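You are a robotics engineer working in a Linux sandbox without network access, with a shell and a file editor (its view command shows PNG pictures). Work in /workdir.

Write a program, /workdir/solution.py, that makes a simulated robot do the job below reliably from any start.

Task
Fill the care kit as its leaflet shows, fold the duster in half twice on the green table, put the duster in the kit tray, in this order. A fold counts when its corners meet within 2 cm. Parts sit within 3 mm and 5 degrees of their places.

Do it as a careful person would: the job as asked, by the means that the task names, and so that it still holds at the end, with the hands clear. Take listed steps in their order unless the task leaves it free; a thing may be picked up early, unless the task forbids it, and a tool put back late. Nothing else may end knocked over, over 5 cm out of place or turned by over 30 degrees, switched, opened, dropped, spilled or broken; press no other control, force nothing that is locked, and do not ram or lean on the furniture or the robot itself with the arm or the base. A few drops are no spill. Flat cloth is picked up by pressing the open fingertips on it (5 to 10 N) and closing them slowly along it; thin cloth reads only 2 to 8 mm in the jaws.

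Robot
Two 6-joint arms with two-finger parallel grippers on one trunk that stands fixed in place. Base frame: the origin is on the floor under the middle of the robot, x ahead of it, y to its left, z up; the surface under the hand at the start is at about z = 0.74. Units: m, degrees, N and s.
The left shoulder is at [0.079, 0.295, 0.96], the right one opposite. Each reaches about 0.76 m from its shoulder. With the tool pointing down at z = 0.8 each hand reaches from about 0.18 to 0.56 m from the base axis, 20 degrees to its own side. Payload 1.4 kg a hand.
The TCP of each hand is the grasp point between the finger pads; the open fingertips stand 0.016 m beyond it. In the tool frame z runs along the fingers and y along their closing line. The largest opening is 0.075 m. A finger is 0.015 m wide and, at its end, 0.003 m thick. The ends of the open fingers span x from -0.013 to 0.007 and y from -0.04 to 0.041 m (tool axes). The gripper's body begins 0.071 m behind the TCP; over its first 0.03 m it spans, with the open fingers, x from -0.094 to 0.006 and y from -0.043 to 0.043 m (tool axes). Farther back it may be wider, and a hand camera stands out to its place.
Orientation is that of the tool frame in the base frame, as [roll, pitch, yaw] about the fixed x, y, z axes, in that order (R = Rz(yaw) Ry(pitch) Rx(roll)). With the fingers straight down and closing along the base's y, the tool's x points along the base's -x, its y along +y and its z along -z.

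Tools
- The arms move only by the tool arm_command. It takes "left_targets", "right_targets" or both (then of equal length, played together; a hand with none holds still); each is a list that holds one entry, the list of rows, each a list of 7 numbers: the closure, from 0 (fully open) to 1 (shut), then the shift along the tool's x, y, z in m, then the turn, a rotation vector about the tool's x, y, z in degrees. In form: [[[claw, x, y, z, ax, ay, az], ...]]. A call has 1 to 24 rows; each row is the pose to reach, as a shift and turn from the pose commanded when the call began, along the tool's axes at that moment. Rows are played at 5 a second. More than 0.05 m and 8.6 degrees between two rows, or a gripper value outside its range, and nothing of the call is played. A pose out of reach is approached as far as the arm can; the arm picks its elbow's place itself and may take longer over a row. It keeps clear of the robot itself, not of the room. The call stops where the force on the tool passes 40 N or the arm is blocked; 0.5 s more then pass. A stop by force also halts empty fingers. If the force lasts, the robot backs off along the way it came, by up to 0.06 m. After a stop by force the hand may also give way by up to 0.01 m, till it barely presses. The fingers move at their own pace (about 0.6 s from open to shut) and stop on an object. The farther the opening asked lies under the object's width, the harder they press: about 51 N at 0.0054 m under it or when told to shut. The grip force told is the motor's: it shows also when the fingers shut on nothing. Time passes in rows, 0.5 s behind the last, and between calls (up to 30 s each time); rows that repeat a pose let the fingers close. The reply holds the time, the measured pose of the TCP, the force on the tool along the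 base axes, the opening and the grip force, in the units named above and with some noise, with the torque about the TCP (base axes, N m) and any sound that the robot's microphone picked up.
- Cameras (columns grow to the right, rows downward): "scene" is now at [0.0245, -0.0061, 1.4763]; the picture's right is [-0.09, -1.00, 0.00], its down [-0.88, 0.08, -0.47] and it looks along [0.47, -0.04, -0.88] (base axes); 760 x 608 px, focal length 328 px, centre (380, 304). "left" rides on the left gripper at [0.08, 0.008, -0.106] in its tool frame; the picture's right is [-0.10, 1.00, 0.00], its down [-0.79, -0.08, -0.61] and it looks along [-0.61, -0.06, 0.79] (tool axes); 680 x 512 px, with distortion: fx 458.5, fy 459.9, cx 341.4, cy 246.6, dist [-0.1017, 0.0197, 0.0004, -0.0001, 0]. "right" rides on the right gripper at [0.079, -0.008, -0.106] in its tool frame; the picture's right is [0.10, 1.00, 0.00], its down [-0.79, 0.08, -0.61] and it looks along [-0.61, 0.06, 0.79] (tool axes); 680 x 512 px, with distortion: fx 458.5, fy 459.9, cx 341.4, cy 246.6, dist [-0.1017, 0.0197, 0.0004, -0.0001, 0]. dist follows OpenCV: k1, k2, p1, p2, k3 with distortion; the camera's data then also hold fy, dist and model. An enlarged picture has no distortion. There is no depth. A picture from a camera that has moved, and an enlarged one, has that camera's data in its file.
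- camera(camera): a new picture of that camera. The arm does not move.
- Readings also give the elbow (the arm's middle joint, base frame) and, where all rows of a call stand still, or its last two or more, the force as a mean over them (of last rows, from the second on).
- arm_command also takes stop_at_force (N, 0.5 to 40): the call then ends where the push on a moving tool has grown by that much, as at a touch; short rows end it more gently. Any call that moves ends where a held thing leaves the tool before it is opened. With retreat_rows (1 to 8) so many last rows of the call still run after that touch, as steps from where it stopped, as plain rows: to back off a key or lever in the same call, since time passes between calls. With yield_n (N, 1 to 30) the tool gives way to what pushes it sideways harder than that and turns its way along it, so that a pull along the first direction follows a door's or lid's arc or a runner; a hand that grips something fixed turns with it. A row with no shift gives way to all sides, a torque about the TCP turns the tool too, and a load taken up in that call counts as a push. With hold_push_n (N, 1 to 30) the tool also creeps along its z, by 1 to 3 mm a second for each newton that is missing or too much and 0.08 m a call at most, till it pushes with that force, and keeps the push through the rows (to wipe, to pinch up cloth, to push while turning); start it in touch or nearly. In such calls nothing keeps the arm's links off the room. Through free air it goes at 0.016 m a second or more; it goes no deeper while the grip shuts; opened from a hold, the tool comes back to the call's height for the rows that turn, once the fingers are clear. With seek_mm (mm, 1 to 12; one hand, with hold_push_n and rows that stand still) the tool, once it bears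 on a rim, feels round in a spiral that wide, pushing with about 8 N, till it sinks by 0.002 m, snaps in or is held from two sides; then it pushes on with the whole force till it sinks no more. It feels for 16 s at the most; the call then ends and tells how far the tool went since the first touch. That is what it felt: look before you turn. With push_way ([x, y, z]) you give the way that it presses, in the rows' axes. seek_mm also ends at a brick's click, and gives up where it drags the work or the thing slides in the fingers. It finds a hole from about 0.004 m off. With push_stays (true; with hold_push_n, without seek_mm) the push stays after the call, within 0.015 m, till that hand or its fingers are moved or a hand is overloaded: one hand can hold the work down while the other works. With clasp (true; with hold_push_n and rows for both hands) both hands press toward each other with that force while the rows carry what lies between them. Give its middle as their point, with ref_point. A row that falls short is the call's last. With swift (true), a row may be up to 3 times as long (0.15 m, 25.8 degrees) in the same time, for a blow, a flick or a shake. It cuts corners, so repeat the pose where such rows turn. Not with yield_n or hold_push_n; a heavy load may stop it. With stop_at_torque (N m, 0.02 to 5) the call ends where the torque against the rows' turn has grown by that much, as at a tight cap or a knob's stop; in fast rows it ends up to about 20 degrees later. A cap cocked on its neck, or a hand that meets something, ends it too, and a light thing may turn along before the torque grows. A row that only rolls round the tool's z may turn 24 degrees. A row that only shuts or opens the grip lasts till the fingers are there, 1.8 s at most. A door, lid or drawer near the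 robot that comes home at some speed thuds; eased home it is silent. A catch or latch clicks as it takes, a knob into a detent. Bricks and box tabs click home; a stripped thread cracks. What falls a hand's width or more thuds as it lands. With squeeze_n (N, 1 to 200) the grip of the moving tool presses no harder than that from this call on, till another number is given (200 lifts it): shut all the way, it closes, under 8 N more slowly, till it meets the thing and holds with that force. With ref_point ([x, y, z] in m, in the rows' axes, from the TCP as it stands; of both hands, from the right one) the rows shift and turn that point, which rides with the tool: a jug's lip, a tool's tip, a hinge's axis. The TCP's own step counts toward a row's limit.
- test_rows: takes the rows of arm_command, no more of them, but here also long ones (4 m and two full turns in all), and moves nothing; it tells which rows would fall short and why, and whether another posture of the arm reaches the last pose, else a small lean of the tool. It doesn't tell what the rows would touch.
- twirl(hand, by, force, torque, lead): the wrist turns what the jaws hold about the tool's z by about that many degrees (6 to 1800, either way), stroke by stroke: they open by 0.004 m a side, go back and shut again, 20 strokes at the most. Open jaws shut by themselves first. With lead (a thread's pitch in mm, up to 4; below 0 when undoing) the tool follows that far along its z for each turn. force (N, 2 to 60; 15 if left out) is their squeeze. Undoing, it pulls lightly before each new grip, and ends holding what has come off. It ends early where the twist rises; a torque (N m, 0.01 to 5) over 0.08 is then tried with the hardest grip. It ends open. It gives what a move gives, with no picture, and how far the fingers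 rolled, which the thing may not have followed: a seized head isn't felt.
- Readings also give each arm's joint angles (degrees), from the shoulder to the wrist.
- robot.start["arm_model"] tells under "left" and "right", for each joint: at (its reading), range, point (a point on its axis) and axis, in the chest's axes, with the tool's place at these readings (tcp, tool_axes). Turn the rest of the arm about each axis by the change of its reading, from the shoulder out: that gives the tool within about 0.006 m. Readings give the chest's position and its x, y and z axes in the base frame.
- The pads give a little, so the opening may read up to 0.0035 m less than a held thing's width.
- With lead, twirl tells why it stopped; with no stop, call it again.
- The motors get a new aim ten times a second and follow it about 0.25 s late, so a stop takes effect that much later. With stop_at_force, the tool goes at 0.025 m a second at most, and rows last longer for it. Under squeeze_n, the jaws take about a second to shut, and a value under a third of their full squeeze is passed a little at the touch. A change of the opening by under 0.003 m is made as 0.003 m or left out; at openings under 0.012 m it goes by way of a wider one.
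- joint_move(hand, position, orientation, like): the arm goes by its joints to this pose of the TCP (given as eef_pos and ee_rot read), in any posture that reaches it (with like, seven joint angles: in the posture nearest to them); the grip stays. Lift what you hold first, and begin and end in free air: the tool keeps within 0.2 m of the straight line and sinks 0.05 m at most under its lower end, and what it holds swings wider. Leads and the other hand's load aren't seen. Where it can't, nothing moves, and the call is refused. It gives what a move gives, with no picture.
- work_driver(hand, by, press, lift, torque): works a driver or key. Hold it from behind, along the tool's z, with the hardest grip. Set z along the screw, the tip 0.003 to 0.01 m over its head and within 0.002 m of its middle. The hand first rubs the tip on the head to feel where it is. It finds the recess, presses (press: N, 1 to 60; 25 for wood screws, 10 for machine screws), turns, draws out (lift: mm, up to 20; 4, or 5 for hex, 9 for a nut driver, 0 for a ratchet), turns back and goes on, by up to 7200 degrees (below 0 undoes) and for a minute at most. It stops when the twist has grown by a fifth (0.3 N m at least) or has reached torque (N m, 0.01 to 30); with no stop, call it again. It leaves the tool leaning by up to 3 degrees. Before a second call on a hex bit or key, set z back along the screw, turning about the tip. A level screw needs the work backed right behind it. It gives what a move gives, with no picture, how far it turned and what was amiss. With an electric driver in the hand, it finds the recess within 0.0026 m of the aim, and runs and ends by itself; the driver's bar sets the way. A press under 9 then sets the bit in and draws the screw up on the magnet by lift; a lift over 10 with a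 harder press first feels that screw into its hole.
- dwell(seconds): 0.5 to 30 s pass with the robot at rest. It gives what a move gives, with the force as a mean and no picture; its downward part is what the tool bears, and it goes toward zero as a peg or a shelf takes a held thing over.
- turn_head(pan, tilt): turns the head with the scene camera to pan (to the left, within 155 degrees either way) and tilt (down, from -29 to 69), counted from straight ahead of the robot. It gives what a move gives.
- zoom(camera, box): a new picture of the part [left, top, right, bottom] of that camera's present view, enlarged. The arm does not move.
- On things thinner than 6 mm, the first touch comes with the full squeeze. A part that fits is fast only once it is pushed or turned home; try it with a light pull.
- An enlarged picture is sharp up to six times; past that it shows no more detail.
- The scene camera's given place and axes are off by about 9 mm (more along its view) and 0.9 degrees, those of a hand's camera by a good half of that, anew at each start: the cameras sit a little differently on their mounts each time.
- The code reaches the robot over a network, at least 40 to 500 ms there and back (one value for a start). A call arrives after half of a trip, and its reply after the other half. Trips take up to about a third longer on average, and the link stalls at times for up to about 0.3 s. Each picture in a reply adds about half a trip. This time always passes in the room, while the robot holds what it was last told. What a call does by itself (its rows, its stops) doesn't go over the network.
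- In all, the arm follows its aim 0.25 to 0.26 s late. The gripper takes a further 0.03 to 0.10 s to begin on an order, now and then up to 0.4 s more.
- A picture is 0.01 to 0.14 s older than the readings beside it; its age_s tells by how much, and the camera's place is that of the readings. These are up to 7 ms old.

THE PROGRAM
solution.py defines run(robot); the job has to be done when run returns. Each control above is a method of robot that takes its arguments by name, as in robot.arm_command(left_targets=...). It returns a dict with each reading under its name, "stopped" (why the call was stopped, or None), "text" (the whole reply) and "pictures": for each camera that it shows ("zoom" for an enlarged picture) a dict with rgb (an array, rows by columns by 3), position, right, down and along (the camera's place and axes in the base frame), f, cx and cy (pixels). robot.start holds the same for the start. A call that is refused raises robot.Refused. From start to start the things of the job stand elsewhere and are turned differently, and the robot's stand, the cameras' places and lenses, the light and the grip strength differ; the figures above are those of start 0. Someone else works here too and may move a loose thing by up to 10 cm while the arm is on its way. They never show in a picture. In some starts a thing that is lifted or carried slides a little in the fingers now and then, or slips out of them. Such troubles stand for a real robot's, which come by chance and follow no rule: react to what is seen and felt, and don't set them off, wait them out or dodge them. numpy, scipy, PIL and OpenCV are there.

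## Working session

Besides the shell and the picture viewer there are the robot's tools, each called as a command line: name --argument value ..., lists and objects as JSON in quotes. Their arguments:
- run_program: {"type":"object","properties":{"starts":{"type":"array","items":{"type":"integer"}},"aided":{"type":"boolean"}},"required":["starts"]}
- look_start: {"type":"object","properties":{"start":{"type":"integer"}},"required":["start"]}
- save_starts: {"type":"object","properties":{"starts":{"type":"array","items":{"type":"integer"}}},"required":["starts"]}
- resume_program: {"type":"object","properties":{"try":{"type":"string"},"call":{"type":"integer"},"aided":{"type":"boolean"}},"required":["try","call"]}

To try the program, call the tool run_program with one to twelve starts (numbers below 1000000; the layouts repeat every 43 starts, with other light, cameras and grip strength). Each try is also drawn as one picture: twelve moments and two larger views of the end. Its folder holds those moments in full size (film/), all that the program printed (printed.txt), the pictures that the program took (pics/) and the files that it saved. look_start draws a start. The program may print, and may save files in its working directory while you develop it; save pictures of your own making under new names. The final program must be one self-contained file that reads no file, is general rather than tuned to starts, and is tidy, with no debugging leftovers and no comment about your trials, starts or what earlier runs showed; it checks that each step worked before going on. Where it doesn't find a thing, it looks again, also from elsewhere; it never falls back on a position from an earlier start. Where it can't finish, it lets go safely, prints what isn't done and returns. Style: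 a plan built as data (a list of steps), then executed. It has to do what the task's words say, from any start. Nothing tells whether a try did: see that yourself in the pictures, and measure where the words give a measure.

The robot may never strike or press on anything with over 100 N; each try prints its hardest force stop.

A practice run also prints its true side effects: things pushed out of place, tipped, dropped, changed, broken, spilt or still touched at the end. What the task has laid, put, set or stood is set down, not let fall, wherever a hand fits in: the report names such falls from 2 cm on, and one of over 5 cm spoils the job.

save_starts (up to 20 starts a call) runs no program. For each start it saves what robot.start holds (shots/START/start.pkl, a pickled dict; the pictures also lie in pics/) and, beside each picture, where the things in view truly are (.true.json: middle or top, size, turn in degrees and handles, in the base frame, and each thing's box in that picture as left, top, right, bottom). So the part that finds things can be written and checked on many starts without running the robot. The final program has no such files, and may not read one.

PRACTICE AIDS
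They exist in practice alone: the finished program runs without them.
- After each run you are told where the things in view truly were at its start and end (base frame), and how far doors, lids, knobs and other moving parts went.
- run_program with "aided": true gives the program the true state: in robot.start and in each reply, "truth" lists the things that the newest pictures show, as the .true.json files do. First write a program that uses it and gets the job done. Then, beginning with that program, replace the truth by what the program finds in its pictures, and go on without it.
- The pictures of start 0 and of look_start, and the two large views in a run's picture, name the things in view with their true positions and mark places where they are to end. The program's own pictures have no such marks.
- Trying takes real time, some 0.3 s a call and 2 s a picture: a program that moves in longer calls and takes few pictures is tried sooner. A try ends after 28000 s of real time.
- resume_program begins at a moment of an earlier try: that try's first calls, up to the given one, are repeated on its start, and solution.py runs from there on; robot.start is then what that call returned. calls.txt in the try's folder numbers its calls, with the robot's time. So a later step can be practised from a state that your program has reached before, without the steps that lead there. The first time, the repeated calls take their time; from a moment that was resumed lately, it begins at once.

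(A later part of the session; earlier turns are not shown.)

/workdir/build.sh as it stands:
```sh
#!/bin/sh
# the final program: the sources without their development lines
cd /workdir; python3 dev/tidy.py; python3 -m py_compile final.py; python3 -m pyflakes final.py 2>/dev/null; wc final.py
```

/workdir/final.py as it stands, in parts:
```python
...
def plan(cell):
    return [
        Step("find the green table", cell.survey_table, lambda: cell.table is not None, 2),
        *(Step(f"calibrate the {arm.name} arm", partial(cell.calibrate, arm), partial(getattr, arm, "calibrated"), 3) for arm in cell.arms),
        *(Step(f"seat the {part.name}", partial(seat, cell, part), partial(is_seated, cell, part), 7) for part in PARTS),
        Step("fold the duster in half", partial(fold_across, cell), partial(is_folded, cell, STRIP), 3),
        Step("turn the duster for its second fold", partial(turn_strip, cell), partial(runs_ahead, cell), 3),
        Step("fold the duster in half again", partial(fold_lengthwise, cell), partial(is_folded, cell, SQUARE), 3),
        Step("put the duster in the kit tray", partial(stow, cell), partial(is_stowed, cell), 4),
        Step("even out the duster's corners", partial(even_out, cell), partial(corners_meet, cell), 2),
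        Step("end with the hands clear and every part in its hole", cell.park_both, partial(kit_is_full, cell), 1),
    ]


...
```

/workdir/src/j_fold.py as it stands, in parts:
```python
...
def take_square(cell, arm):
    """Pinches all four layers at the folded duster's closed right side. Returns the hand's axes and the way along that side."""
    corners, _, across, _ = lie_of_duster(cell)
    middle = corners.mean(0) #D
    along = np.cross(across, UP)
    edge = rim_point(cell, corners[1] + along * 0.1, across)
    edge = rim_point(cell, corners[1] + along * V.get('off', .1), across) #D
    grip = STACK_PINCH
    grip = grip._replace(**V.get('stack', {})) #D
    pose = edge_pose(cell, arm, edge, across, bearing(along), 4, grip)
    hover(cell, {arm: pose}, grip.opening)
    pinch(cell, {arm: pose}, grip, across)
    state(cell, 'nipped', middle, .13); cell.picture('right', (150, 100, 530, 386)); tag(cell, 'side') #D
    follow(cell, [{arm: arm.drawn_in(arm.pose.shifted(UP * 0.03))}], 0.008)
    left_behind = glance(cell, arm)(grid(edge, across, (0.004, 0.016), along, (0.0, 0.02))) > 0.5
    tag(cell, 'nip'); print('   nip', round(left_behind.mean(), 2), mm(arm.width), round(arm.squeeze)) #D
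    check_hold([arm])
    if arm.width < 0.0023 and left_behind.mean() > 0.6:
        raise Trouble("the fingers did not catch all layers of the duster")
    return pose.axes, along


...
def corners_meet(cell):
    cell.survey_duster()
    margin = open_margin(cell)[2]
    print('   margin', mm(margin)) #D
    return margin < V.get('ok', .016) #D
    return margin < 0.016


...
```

```bash
cd /workdir; nproc; python3 - <<'E'
import re
p='src/j_fold.py'; s=open(p).read()
s=s.replace("if arm.width < 0.0023 and left_behind.mean() > 0.6:","if arm.width < 0.0024 and left_behind.mean() > 0.3:")
s=s.replace("V.get('ok', .016)","V.get('ok', .014)").replace("return margin < 0.016","return margin < 0.014")
open(p,'w').write(s)
p='src/k_plan.py'; s=open(p).read()
s=s.replace("partial(corners_meet, cell), 2)","partial(corners_meet, cell), 3)")
open(p,'w').write(s)
E
./build.sh && cp final.py solution.py && wc -l solution.py; cat src/h_kit.py
```

```text
2
 1890 11283 92767 final.py
1890 solution.py
# ---------------------------------------------------------------- filling the kit

PAD = np.array([-0.004, 0.0, 0.002])
SQUEEZE, PLAY_AT_PART = 40, 0.007

Grasp = namedtuple("Grasp", "turn lean tips")


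def fingers(opening):
    return np.vstack([finger_points(opening, side) for side in (-1, 1)])


def clearance(cell, points, but=None):
    """How far points keep from the robot's stand, the leaflet, the tray's walls and the parts."""
    x, y, z = points.T
    gaps = [np.maximum(x - STAND_FRONT, z - STAND_TOP),
            np.maximum(cell.table[0] + 0.08 + (z - TABLE_Z) / 4 - x, y - cell.leaflet - 0.005),
            gap_to_box(level_pose(cell.tray).inward(points), (*-TRAY_SIZE / 2, 0.0), (BLOCK_FRONT + WALL, TRAY_SIZE[1] / 2, WALL_TOP))]
    for part, pose in cell.parts.items():
        if part is not but:
            tops = [low for _, low, _ in part.drums[1:]] + [part.drums[-1][2]]
            gaps += [gap_to_drum(pose.inward(points), radius, top) for (radius, _, _), top in zip(part.drums, tops)]
    return min(gap.min() for gap in gaps)


def grasp_pose(arm, where, part, grasp):
    """The tool's pose for a part. One that lies on its side is taken near its top."""
    spot = where.at if stands(where) else where.outward([part.drums[0][0], 0.0, min(0.038, part.drums[0][2])])
    pose = placing(PAD, spot, attitude(arm.heading_to(spot) + grasp.turn, grasp.lean))
    return pose.shifted(UP * (spot[2] + grasp.tips - pose.outward(fingers(0.0))[:, 2].min()))


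def room_for(arm, pose):
    """What a pose leaves of the arm's reach and of the hand's height over the table."""
    return min(arm.leeway(pose) - 0.006, pose.outward(HAND)[:, 2].min() - TABLE_Z)


def best_grasp(cell, arm, where, part, opening, grasps):
    """The grasp that leaves the most room for the hand and its arm, or None. Of equal ones, the plainest that has not missed."""
    def worth(grasp):
        pose = grasp_pose(arm, where, part, grasp)
        room = min(room_for(arm, pose), 0.012)
        if room > 0:
            room = min(room, clearance(cell, pose.outward(shape), part))
        missed = sum(other is part and abs(miss.lean - grasp.lean) < 5 and abs(miss.turn - grasp.turn) < 25 for other, miss in cell.misses)
        return room - 0.00002 * (abs(grasp.lean - 10) + abs(grasp.turn)) - 0.0003 * (grasp.tips != part.tips[0]) - 0.002 * missed

    shape = np.vstack([HAND, fingers(opening)])
    grasp = max(grasps, key=worth)
    print('  grasp', arm.name, part.name, grasp, mm(worth(grasp))) #D
    return grasp if worth(grasp) > -0.003 else None


def upright_grasps(part, least_lean):
    return [Grasp(turn, lean, tips) for turn in range(-70, 71, 10) for lean in range(least_lean, 60, 3) for tips in part.tips]


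def fallen_grasps(arm, where, part, leans, ends):
    along = bearing(where.axes[:, 2]) - arm.heading_to(where.at)
    return [Grasp((along + end + 180) % 360 - 180, lean, max(0.002, part.drums[0][0] - 0.009)) for lean in leans for end in ends]


def opening_for(part, play):
    return min(WIDEST, 2 * (part.drums[0][0] + play))


def clear_rise(cell, start, end, shape, least=0.015, margin=0.01):
    """By how much a straight way has to be raised for a shape that rides with the tool to pass everything."""
    shares = np.linspace(0, 1, 2 + int(norm(end.at - start.at) / 0.015))
    points = np.vstack([start.toward(end, share).outward(shape) for share in shares])
    return next((rise for rise in np.arange(least, 0.14, 0.005) if clearance(cell, points + UP * rise) > margin), 0.14)


def go(cell, arm, poses, step=0.03, **options):
    if not cell.move({arm: poses}, step, **options):
        raise Trouble(f"the {arm.name} hand was stopped: {cell.stopped}")


def with_view(arm, pose, at):
    """The pose, leaning so much less that the hand's camera sees a point."""
    for less in range(0, 50, 5):
        looking = arm.drawn_in(pose.turned_about(pose.at, turned(pose.axes[:, 1] * np.radians(less))))
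        down, _, ahead = looking.inward(at) - CAMERA
        if down < -0.22 * ahead:
            break
    return looking


def confirm_part(cell, arm, part):
    """Measures with a hand's camera where a part is. Returns whether it was seen."""
    view, known = cell.sight(arm)[0], cell.parts[part]
    free = cell.unhidden(view, arm.free_of_hand(view), part)
    pose = find_part(view, part, spots_round(known.at, 0.012, 0.012, 0.001), free, [known.axes])
    cell.parts[part] = pose or known
    print('  confirm', pose and (mm(pose.at - known.at), truth_of(cell, part, pose.at))) #D
    return pose is not None


def holds(arm, part):
    return -0.006 < arm.width - 2 * part.drums[0][0] < 0.003


def pick_up(cell, arm, part, grasp):
    """Takes a part from where it is. Returns the load: the part and its pose in the tool frame."""
    if grasp is None:
        raise Trouble(f"the {arm.name} hand has no room at the {part.name}")
    pose = grasp_pose(arm, cell.parts[part], part, grasp)
    cell.grip([arm], WIDEST)
    cell.travel(arm, with_view(arm, pose.shifted(-pose.axes[:, 2] * 0.12).raised_to(TRAVEL_Z), cell.parts[part].at))
    confirm_part(cell, arm, part)
    pose = grasp_pose(arm, cell.parts[part], part, grasp)
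    back = pose.shifted(flat(-pose.axes[:, 2]) * 0.035)
    rise = UP * clear_rise(cell, back, pose, np.vstack([HAND, fingers(WIDEST)]), 0.03)
    looking = with_view(arm, back.shifted(rise), cell.parts[part].at)
    go(cell, arm, [arm.drawn_in(looking.raised_to(arm.pose.at[2])), looking])
    if not confirm_part(cell, arm, part):
        raise Trouble(f"the {part.name} is no longer where it was")
    pose, arm.opening = grasp_pose(arm, cell.parts[part], part, grasp), opening_for(part, PLAY_AT_PART)
    go(cell, arm, [arm.drawn_in(pose.shifted(rise))] * 2, 0.02)
    go(cell, arm, [pose.shifted(UP * 0.008)], 0.012)
    cell.settle({arm: pose}, 0.0015, 2)
    if norm(arm.pose.at - pose.at) < 0.008:
        cell.grip([arm], 0.0, squeeze_n=SQUEEZE)
    print('  gripped', mm(arm.pose.at - pose.at), mm(arm.width), arm.squeeze, cell.stopped) #D
    if not holds(arm, part):
        cell.misses.append((part, grasp))
        raise Trouble(f"the {part.name} is not in the {arm.name} hand")
    at, axes = cell.parts.pop(part)
    held = arm.pose.own(Pose(at, about_z(bearing(np.cross(pose.axes[:, 1], UP))) if axes[2, 2] > 0.7 else axes))
    cell.loads[arm] = SimpleNamespace(part=part, held=held._replace(at=held.at * (1, 0, 1)))
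    return cell.loads[arm]


def holding(arm, load, foot, turn=0, rest=UPRIGHT):
    """The tool's pose that has a held part at rest with its foot at a place."""
    return placing(load.held.at, foot, about_z(arm.heading_to(foot) + turn) @ rest @ load.held.axes.T)


def carry(cell, arm, load, end, margin=0.01):
    """Brings a held part over a pose, low, and round other things rather than over them."""
    def rise_by(via):
        return max(clear_rise(cell, a, b, shape, margin=margin) for a, b in ((start, via), (via, end)))

    shape = np.vstack([HAND, fingers(arm.width), part_points(load.part, load.held)])
    start = arm.pose.shifted(UP * min(0.0, BLOCK_TOP - arm.pose.outward(load.held.at)[2]))
    via, across = start.toward(end, 0.5), unit(np.cross(UP, end.at - start.at))
    if rise_by(via) > 0.032:
        via = min((arm.drawn_in(start.toward(end, share).shifted(across * aside))
                   for aside in (0.0, 0.05, -0.05, 0.1, -0.1) for share in (0.5, 0.2, 0.0)), key=rise_by)
    rise = UP * rise_by(via)
    go(cell, arm, [start.shifted(UP * 0.015).raised_to(arm.pose.at[2]), arm.drawn_in(start.shifted(rise))], 0.012)
    go(cell, arm, [arm.drawn_in(pose.shifted(rise)) for pose in (start.toward(via, 0.5), via, via.toward(end, 0.5), end)], 0.025)
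    print('  carried', mm(rise[2]), mm(arm.width)) #D


def fit_hold(view, tool, held, part, free):
    """A part's pose in the tool frame by a picture. It may have slid, or swung between the pads."""
    def moved(x):
        return held.shifted(held.axes @ x[:3]).turned_about(PAD, turned(held.axes @ np.r_[x[3:], 0.0]))

    def model(x):
        return outline(part, tool.carrying(moved(x)), view.eye)

    def best_with(swing):
        points, tangents = model(np.array([0.0, 0.0, 0.0, 0.0, swing]))
        pixels = view.project(points + (shifts @ (tool.axes @ moved(np.array([0.0, 0.0, 0.0, 0.0, swing])).axes).T)[:, None])
        worth = edge_worth(view, view.smooth, pixels, view.normals(points, tangents)[1], 3.0, free).mean(1) - np.abs(shifts) @ (10, 0, 4)
        return worth.max() - abs(swing) / 2, np.r_[shifts[worth.argmax()], 0.0, swing]

    shifts = box_points((-0.006, -0.001, -0.02), (0.006, 0.001, 0.006), 0.00101)
    x = max(map(best_with, np.radians([0, -10, 10, -20, 20])), key=lambda option: option[0])[1]
    print('  rough', mm(x[:3]), np.degrees(x[4]).round()) #D
    x, share = fit_model(view, model, x * (1, 0, 1, 1, 1), [0.002, 0.001, 0.002, 0.006, 0.01 + abs(x[4]) / 5], (6, 4, 3), free)
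    print('  hold', mm(x[:3]), np.degrees(x[3:]).round(1), round(share, 2)) #D
    return moved(x) if share > 0.55 else held


def measure_hold(cell, arm, load, edges=None, shown=None):
    """Looks how a part lies in the hand. Returns how far its foot is from where the readings put it, or None."""
    view, seen = cell.sight(arm, edges, part_points(load.part, arm.pose.carrying(load.held)))
    if not holds(arm, load.part):
        raise Trouble(f"the {load.part.name} has slipped out of the {arm.name} hand")
    load.held = fit_hold(view, seen or arm.pose, load.held, shown or load.part, arm.free_of_hand(view))
    print('  foot', truth_of(cell, load.part, (seen or arm.pose).outward(load.held.at))) #D
    return seen and seen.outward(load.held.at) - arm.pose.outward(load.held.at)


def bring_foot(cell, arm, load, foot, step=0.01, righted=False, **options):
    """Brings a held part's foot to a place. If asked, and if the arm can, rights a part that leans."""
    pose = placing(load.held.at, foot, arm.pose.axes)
    lean = np.cross(pose.axes @ load.held.axes[:, 2], UP)
    upright = pose.turned_about(foot, turned(lean))
    if righted and 0.06 < norm(lean) < 0.6 and arm.reaches(upright, 0.004):
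        pose = upright
    if not cell.move({arm: [pose]}, step, **options) and not holds(arm, load.part):
        raise Trouble(f"the {load.part.name} has slipped out of the {arm.name} hand")


def let_go_of(cell, arm, load, play):
    cell.parts[load.part] = arm.pose.carrying(load.held)
    cell.loads.pop(arm)
    cell.grip([arm], opening_for(load.part, play), squeeze_n=200)
    start = arm.pose
    rise = UP * clear_rise(cell, start, start, np.vstack([HAND, fingers(WIDEST)]), 0.04)
    go(cell, arm, [start.shifted(UP * 0.025), arm.drawn_in(start.shifted(rise))], 0.012)


def set_on_duster(cell, arm, load):
    """Stands a held part on the duster, where both hands reach it. If the hold forbids that, lays it so that it can be raised."""
    def possible(pose):
        return arm.reaches(pose, 0.014) and room_for(arm, pose) > -0.005

    rim = cell.rim[0]
    spots = sorted(spots_round(at_height(rim.mean(0), DUSTER_Z), 0.13, 0.13, 0.01), key=lambda at: norm(at[:2] - (0.38, 0.0)))
    spots = [at for at in spots if cv2.pointPolygonTest(rim[:, :2].astype(np.float32), tuple(at[:2]), True) > 0.05
             and clearance(cell, at[None]) > 0.07]
    rests = [(0, UPRIGHT, 0.0)] + [(turn, ON_ITS_SIDE, load.part.drums[0][0]) for turn in (90, -90)]
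    choices = ((at + UP * height, turn, rest) for turn, rest, height in rests for at in spots)
    choice = next((choice for choice in choices if possible(holding(arm, load, *choice))), None)
    if choice is None:
        raise Trouble(f"there is no free spot on the duster for the {load.part.name}")
    end = holding(arm, load, *choice)
    if not stands(arm.pose.carrying(load.held)):
        halfway = Pose(arm.pose.at + UP * 0.025, attitude(bearing(np.cross(arm.pose.axes[:, 1], UP)), 5))
        go(cell, arm, [arm.pose.shifted(UP * 0.025), arm.drawn_in(halfway)], 0.012)
    carry(cell, arm, load, end)
    measure_hold(cell, arm, load)
    bring_foot(cell, arm, load, choice[0] + UP * 0.007, righted=True)
    bring_foot(cell, arm, load, choice[0] - UP * 0.002, 0.003, stop_at_force=6)
    print('  stood', mm(arm.pose.outward(load.held.at) - choice[0]), cell.stopped) #D
    let_go_of(cell, arm, load, 0.008)
    cell.parts[load.part] = Pose(at_height(cell.parts[load.part].at, choice[0][2]), choice[2])


def raise_fallen(cell, part):
    """Takes a part that lies on its side, if possible with the hand leaning so far back that it can stand it up."""
    where = cell.parts[part]
    for leans, ends in (([-42], [0]), (range(0, 46, 5), [0, 180])):
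        for arm in cell.arms:
            grasp = best_grasp(cell, arm, where, part, opening_for(part, PLAY_AT_PART), fallen_grasps(arm, where, part, leans, ends))
            if grasp is not None:
                return set_on_duster(cell, arm, pick_up(cell, arm, part, grasp))
    raise Trouble(f"no hand has room at the fallen {part.name}")


def hand_over(cell, part):
    """The left hand brings a part to where the right one reaches it."""
    arm = cell.left
    grasp = best_grasp(cell, arm, cell.parts[part], part, opening_for(part, PLAY_AT_PART), upright_grasps(part, -9))
    set_on_duster(cell, arm, pick_up(cell, arm, part, grasp))
    cell.park(arm)


def sink(cell, arm, load, rim):
    """Lowers a held part into the hole with this rim. Returns whether it went in.

    The camera tells least how far ahead the part is. So further tries aim a little beyond and before, and the last ones feel round.
    """
    def foot():
        return arm.pose.outward(load.held.at) + slack

    def look(shown=None):
        found = measure_hold(cell, arm, load, tray_edges(cell.tray), shown)
        if found is None and slack is None:
            raise Trouble("the kit tray is no longer where it was")
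        return slack if found is None else found

    slack = None
    slack = look()
    carry(cell, arm, load, placing(load.held.at, rim - slack, arm.pose.axes), 0.006)
    bring_foot(cell, arm, load, rim - slack + UP * 0.009, righted=True, stop_at_force=15)
    for beyond, feel in ((0.0, False), (0.0, False), (0.0015, False), (-0.0015, False), (0.0, True), (0.0, True)):
        aim = rim + np.cross(arm.pose.axes[:, 1], UP) * beyond
        for above in (0.004, 0.003):
            slack = look()
            bring_foot(cell, arm, load, aim - slack + UP * above)
        for above in (0.0025, 0.002, 0.0015):
            print('  over', mm(foot() - rim)) #D
            if norm(flat(foot() - aim)) > 0.0007:
                bring_foot(cell, arm, load, aim - slack + UP * above)
        bring_foot(cell, arm, load, aim - slack - UP * HOLE_DEPTH, 0.003, stop_at_force=7)
        print('  down', mm(foot() - rim), arm.force, cell.stopped) #D
        if feel and (rim - foot())[2] < HOLE_DEPTH / 2:
            cell.grip([arm], 0.0, 3, hold_push_n=4, seek_mm=6, push_way=(arm.reading.axes.T @ -UP).tolist())
            print('  seek', mm(foot() - rim), arm.force, cell.stopped) #D
            slack = look(sunk(load.part))
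        if (rim - foot())[2] > HOLE_DEPTH / 2:
            return True
        bring_foot(cell, arm, load, aim - slack + UP * 0.007, righted=True)
    return False


def insert(cell, part):
    """The right hand takes a part and sets it into its hole."""
    arm, where, hole = cell.right, cell.parts[part], standing(hole_floor(cell.tray, part))
    least = next((lean for lean in range(0, 45, 3)
                  if arm.reaches(grasp_pose(arm, where, part, Grasp(0, lean, part.tips[0])), 0.015)), 45)
    at_hole = best_grasp(cell, arm, hole, part, opening_for(part, 0.003), upright_grasps(part, least))
    if at_hole is None:
        raise Trouble(f"the right hand has no room at the hole for the {part.name}")
    alike = [at_hole._replace(turn=turn) for turn in range(-70, 71, 10)]
    load = pick_up(cell, arm, part, best_grasp(cell, arm, where, part, opening_for(part, PLAY_AT_PART), alike))
    rim = hole.at + UP * HOLE_DEPTH
    carry(cell, arm, load, holding(arm, load, rim, at_hole.turn).shifted(level_pose(cell.tray).axes[:, 0] * -0.06))
    if not sink(cell, arm, load, rim):
        raise Trouble(f"the {part.name} did not go into its hole")
    let_go_of(cell, arm, load, 0.003)


def seat(cell, part):
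    """Moves a part on from where it was last seen: to its feet if it has fallen, else into its hole."""
    if not stands(cell.parts[part]):
        return raise_fallen(cell, part)
    if not cell.right.reaches(grasp_pose(cell.right, cell.parts[part], part, Grasp(0, 20, part.tips[0])), 0.015):
        hand_over(cell, part)
    if stands(cell.parts[part]):
        insert(cell, part)


def is_seated(cell, part):
    cell.survey_kit(part)
    return part in cell.seated


def kit_is_full(cell):
    view = cell.survey_tray()
    return all(cell.sits_in_hole(view, part) for part in PARTS)
```

```bash
cd /workdir; nohup python3 -u dev/mock.py > /tmp/m1.txt 2>&1 &
sleep 1; echo started
```

```text
started
```

run_program --starts '[220,228,229,214,231,208]'

```text
start 220: the program ran to its end; ended at 707 s after 564 calls; force stops 0; side effects: none; picture: runs/128_start220/film.png
truly, at the start (base frame, m): polish tin middle [0.406, 0.334, 0.755], turned 29.0 degrees; oil bottle middle [0.355, 0.238, 0.779], turned -70.0 degrees; buffing brush middle [0.59, 0.336, 0.759], turned -144.0 degrees; filler stick middle [0.502, 0.237, 0.765], turned 102.0 degrees; filler stick middle [0.717, 0.093, 0.765], turned -97.0 degrees; duster middle [0.474, 0.029, 0.74], its own corners [[0.291, 0.18, 0.741], [0.324, -0.142, 0.741], [0.646, -0.116, 0.741], [0.613, 0.206, 0.741]], 100% lying open; green table top [0.585, -0.02, 0.74], turned -90.0 degrees; kit tray top [0.439, -0.286, 0.745], turned -90.0 degrees; kit tray middle [0.48, -0.286, 0.753], turned -90.0 degrees
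truly, at the end (base frame, m): polish tin middle [0.595, -0.205, 0.76], turned -53.0 degrees; oil bottle middle [0.594, -0.265, 0.784], turned -114.0 degrees; buffing brush middle [0.594, -0.317, 0.764], turned -178.0 degrees; filler stick middle [0.593, -0.357, 0.77], turned -42.0 degrees; filler stick middle [0.592, -0.385, 0.77], turned 112.0 degrees; duster middle [0.434, -0.273, 0.75], its own corners [[0.526, -0.221, 0.754], [0.518, -0.209, 0.746], [0.522, -0.209, 0.747], [0.522, -0.215, 0.749]], 25% lying open; green table top [0.585, -0.02, 0.74], turned -90.0 degrees; kit tray top [0.439, -0.286, 0.745], turned -90.0 degrees
Done: find the green table.
Done: calibrate the left arm.
Done: calibrate the right arm.
Done: seat the polish tin.
Done: seat the oil bottle.
Trouble on the way to seat the buffing brush: the buffing brush is no longer where it was.
Done: seat the buffing brush.
Done: seat the dark filler stick.
Done: seat the light filler stick.
Done: fold the duster in half.
Done: turn the duster for its second fold.
Done: fold the duster in half again.
Done: put the duster in the kit tray.
Done: even out the duster's corners.
Done: end with the hands clear and every part in its hole.

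start 228: the program ran to its end; ended at 856 s after 550 calls; force stops 0; side effects: none; picture: runs/128_start228/film.png
truly, at the start (base frame, m): polish tin middle [0.687, 0.237, 0.755], turned 100.0 degrees; oil bottle middle [0.324, 0.461, 0.779], turned -175.0 degrees; buffing brush middle [0.734, 0.371, 0.759], turned 39.0 degrees; filler stick middle [0.371, 0.393, 0.765], turned -31.0 degrees; filler stick middle [0.468, 0.434, 0.765], turned 166.0 degrees; duster middle [0.467, 0.133, 0.74], its own corners [[0.299, 0.299, 0.741], [0.303, -0.024, 0.741], [0.626, -0.026, 0.741], [0.622, 0.297, 0.741]], 100% lying open; green table top [0.585, 0.08, 0.74], turned -90.0 degrees; kit tray top [0.439, -0.186, 0.745], turned -90.0 degrees; kit tray middle [0.48, -0.186, 0.753], turned -90.0 degrees
truly, at the end (base frame, m): polish tin middle [0.593, -0.105, 0.76], turned 70.0 degrees; oil bottle middle [0.593, -0.164, 0.784], turned 103.0 degrees; buffing brush middle [0.594, -0.216, 0.764], turned -5.0 degrees; filler stick middle [0.593, -0.255, 0.77], turned -64.0 degrees; filler stick middle [0.595, -0.285, 0.77], turned 135.0 degrees; duster middle [0.435, -0.181, 0.75], its own corners [[0.542, -0.158, 0.752], [0.526, -0.112, 0.746], [0.535, -0.145, 0.746], [0.533, -0.152, 0.746]], 28% lying open; green table top [0.585, 0.08, 0.74], turned -90.0 degrees; kit tray top [0.439, -0.186, 0.745], turned -90.0 degrees
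Done: find the green table.
Done: calibrate the left arm.
Done: calibrate the right arm.
Done: seat the polish tin.
Done: seat the oil bottle.
Done: seat the buffing brush.
Done: seat the dark filler stick.
Done: seat the light filler stick.
Done: fold the duster in half.
Done: turn the duster for its second fold.
Done: fold the duster in half again.
Done: put the duster in the kit tray.
Done: even out the duster's corners.
Done: end with the hands clear and every part in its hole.

start 229: the program ran to its end; ended at 872 s after 546 calls; force stops 0; side effects: none; picture: runs/128_start229/film.png
truly, at the start (base frame, m): polish tin middle [0.423, 0.418, 0.755], turned 28.0 degrees; oil bottle middle [0.679, 0.383, 0.779], turned -144.0 degrees; buffing brush middle [0.544, 0.39, 0.759], turned 39.0 degrees; filler stick middle [0.738, 0.304, 0.765], turned 170.0 degrees; filler stick middle [0.523, 0.318, 0.765], turned 159.0 degrees; duster middle [0.537, 0.109, 0.74], its own corners [[0.358, 0.264, 0.741], [0.383, -0.058, 0.741], [0.705, -0.04, 0.741], [0.68, 0.282, 0.741]], 100% lying open; green table top [0.635, 0.03, 0.74], turned -90.0 degrees; kit tray top [0.489, -0.236, 0.745], turned -90.0 degrees; kit tray middle [0.53, -0.236, 0.753], turned -90.0 degrees
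truly, at the end (base frame, m): polish tin middle [0.643, -0.155, 0.76], turned -53.0 degrees; oil bottle middle [0.642, -0.215, 0.784], turned 170.0 degrees; buffing brush middle [0.642, -0.265, 0.764], turned 6.0 degrees; filler stick middle [0.642, -0.305, 0.77], turned 33.0 degrees; filler stick middle [0.643, -0.335, 0.77], turned 17.0 degrees; duster middle [0.472, -0.236, 0.751], its own corners [[0.553, -0.176, 0.75], [0.549, -0.164, 0.746], [0.556, -0.166, 0.746], [0.552, -0.172, 0.749]], 26% lying open; green table top [0.635, 0.03, 0.74], turned -90.0 degrees; kit tray top [0.489, -0.236, 0.745], turned -90.0 degrees
Done: find the green table.
Done: calibrate the left arm.
Done: calibrate the right arm.
Done: seat the polish tin.
Done: seat the oil bottle.
Done: seat the buffing brush.
Done: seat the dark filler stick.
Done: seat the light filler stick.
Done: fold the duster in half.
Done: turn the duster for its second fold.
Done: fold the duster in half again.
Done: put the duster in the kit tray.
Done: even out the duster's corners.
Done: end with the hands clear and every part in its hole.

start 214: the program ran to its end; ended at 820 s after 488 calls; force stops 0; side effects: none; picture: runs/128_start214/film.png
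truly, at the start (base frame, m): polish tin middle [0.5, 0.431, 0.755], turned -86.0 degrees; oil bottle middle [0.38, 0.442, 0.779], turned -64.0 degrees; buffing brush middle [0.495, 0.345, 0.759], turned 79.0 degrees; filler stick middle [0.392, 0.381, 0.765], turned 72.0 degrees; filler stick middle [0.755, 0.374, 0.765], turned 83.0 degrees; duster middle [0.528, 0.115, 0.74], its own corners [[0.358, 0.279, 0.741], [0.366, -0.044, 0.741], [0.689, -0.042, 0.741], [0.681, 0.281, 0.741]], 100% lying open; green table top [0.635, 0.08, 0.74], turned -90.0 degrees; kit tray top [0.489, -0.186, 0.745], turned -90.0 degrees; kit tray middle [0.53, -0.186, 0.753], turned -90.0 degrees
truly, at the end (base frame, m): polish tin middle [0.642, -0.105, 0.76], turned -163.0 degrees; oil bottle middle [0.644, -0.164, 0.784], turned -124.0 degrees; buffing brush middle [0.644, -0.216, 0.764], turned 42.0 degrees; filler stick middle [0.643, -0.255, 0.77], turned -66.0 degrees; filler stick middle [0.645, -0.288, 0.77], turned 61.0 degrees; duster middle [0.529, 0.092, 0.742], its own corners [[0.389, 0.2, 0.741], [0.692, 0.14, 0.741], [0.7, 0.138, 0.742], [0.386, 0.194, 0.742]], 52% lying open; green table top [0.635, 0.08, 0.74], turned -90.0 degrees; kit tray top [0.489, -0.186, 0.745], turned -90.0 degrees
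Done: find the green table.
Done: calibrate the left arm.
Done: calibrate the right arm.
Done: seat the polish tin.
Done: seat the oil bottle.
Done: seat the buffing brush.
Done: seat the dark filler stick.
Done: seat the light filler stick.
Done: fold the duster in half.
Not done: turn the duster for its second fold.
Not done: fold the duster in half again.
Not done: put the duster in the kit tray.
Not done: even out the duster's corners.
Not done: end with the hands clear and every part in its hole.

start 231: the program ran to its end; ended at 707 s after 504 calls; force stops 0; side effects: none; picture: runs/128_start231/film.png
truly, at the start (base frame, m): polish tin middle [0.394, 0.354, 0.755], turned -149.0 degrees; oil bottle middle [0.559, 0.301, 0.779], turned -73.0 degrees; buffing brush middle [0.585, 0.22, 0.759], turned 54.0 degrees; filler stick middle [0.23, 0.373, 0.765], turned -14.0 degrees; filler stick middle [0.336, 0.285, 0.765], turned -47.0 degrees; duster middle [0.4, 0.08, 0.74], its own corners [[0.229, 0.242, 0.741], [0.24, -0.081, 0.741], [0.563, -0.076, 0.741], [0.552, 0.247, 0.741]], 100% lying open; green table top [0.485, 0.03, 0.74], turned -90.0 degrees; kit tray top [0.339, -0.236, 0.745], turned -90.0 degrees; kit tray middle [0.38, -0.236, 0.753], turned -90.0 degrees; care kit leaflet middle [0.679, -0.117, 0.873], turned -88.0 degrees
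truly, at the end (base frame, m): polish tin middle [0.495, -0.154, 0.76], turned 134.0 degrees; oil bottle middle [0.494, -0.214, 0.784], turned -130.0 degrees; buffing brush middle [0.495, -0.267, 0.764], turned -80.0 degrees; filler stick middle [0.495, -0.305, 0.77], turned -55.0 degrees; filler stick middle [0.494, -0.336, 0.77], turned 159.0 degrees; duster middle [0.335, -0.223, 0.75], its own corners [[0.41, -0.193, 0.758], [0.439, -0.16, 0.746], [0.443, -0.161, 0.747], [0.41, -0.181, 0.757]], 29% lying open; green table top [0.485, 0.03, 0.74], turned -90.0 degrees; kit tray top [0.339, -0.236, 0.745], turned -90.0 degrees
Done: find the green table.
Done: calibrate the left arm.
Done: calibrate the right arm.
Done: seat the polish tin.
Done: seat the oil bottle.
Done: seat the buffing brush.
Done: seat the dark filler stick.
Done: seat the light filler stick.
Done: fold the duster in half.
Done: turn the duster for its second fold.
Trouble on the way to fold the duster in half again: the duster is not in the right hand.
Done: fold the duster in half again.
Done: put the duster in the kit tray.
Done: even out the duster's corners.
Not done: end with the hands clear and every part in its hole.

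start 208: the program ran to its end; ended at 817 s after 583 calls; force stops 0; side effects: none; picture: runs/128_start208/film.png
truly, at the start (base frame, m): polish tin middle [0.373, 0.275, 0.755], turned 90.0 degrees; oil bottle middle [0.728, 0.324, 0.779], turned 166.0 degrees; buffing brush middle [0.527, 0.333, 0.759], turned -171.0 degrees; filler stick middle [0.316, 0.436, 0.765], turned -1.0 degrees; filler stick middle [0.585, 0.311, 0.765], turned -43.0 degrees; duster middle [0.497, 0.062, 0.74], its own corners [[0.319, 0.218, 0.741], [0.342, -0.104, 0.741], [0.664, -0.088, 0.741], [0.642, 0.234, 0.741]], 100% lying open; green table top [0.585, 0.03, 0.74], turned -90.0 degrees; kit tray top [0.439, -0.236, 0.745], turned -90.0 degrees; kit tray middle [0.48, -0.236, 0.753], turned -90.0 degrees
truly, at the end (base frame, m): polish tin middle [0.592, -0.155, 0.76], turned 25.0 degrees; oil bottle middle [0.593, -0.215, 0.784], turned 139.0 degrees; buffing brush middle [0.593, -0.267, 0.764], turned 155.0 degrees; filler stick middle [0.595, -0.305, 0.77], turned -172.0 degrees; filler stick middle [0.592, -0.335, 0.77], turned 157.0 degrees; duster middle [0.433, -0.231, 0.75], its own corners [[0.536, -0.208, 0.753], [0.526, -0.172, 0.746], [0.53, -0.174, 0.746], [0.526, -0.207, 0.75]], 27% lying open; green table top [0.585, 0.03, 0.74], turned -90.0 degrees; kit tray top [0.439, -0.236, 0.745], turned -90.0 degrees
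Done: find the green table.
Done: calibrate the left arm.
Done: calibrate the right arm.
Done: seat the polish tin.
Done: seat the oil bottle.
Done: seat the buffing brush.
Done: seat the dark filler stick.
Done: seat the light filler stick.
Done: fold the duster in half.
Done: turn the duster for its second fold.
Done: fold the duster in half again.
Done: put the duster in the kit tray.
Done: even out the duster's corners.
Done: end with the hands clear and every part in its hole.
```

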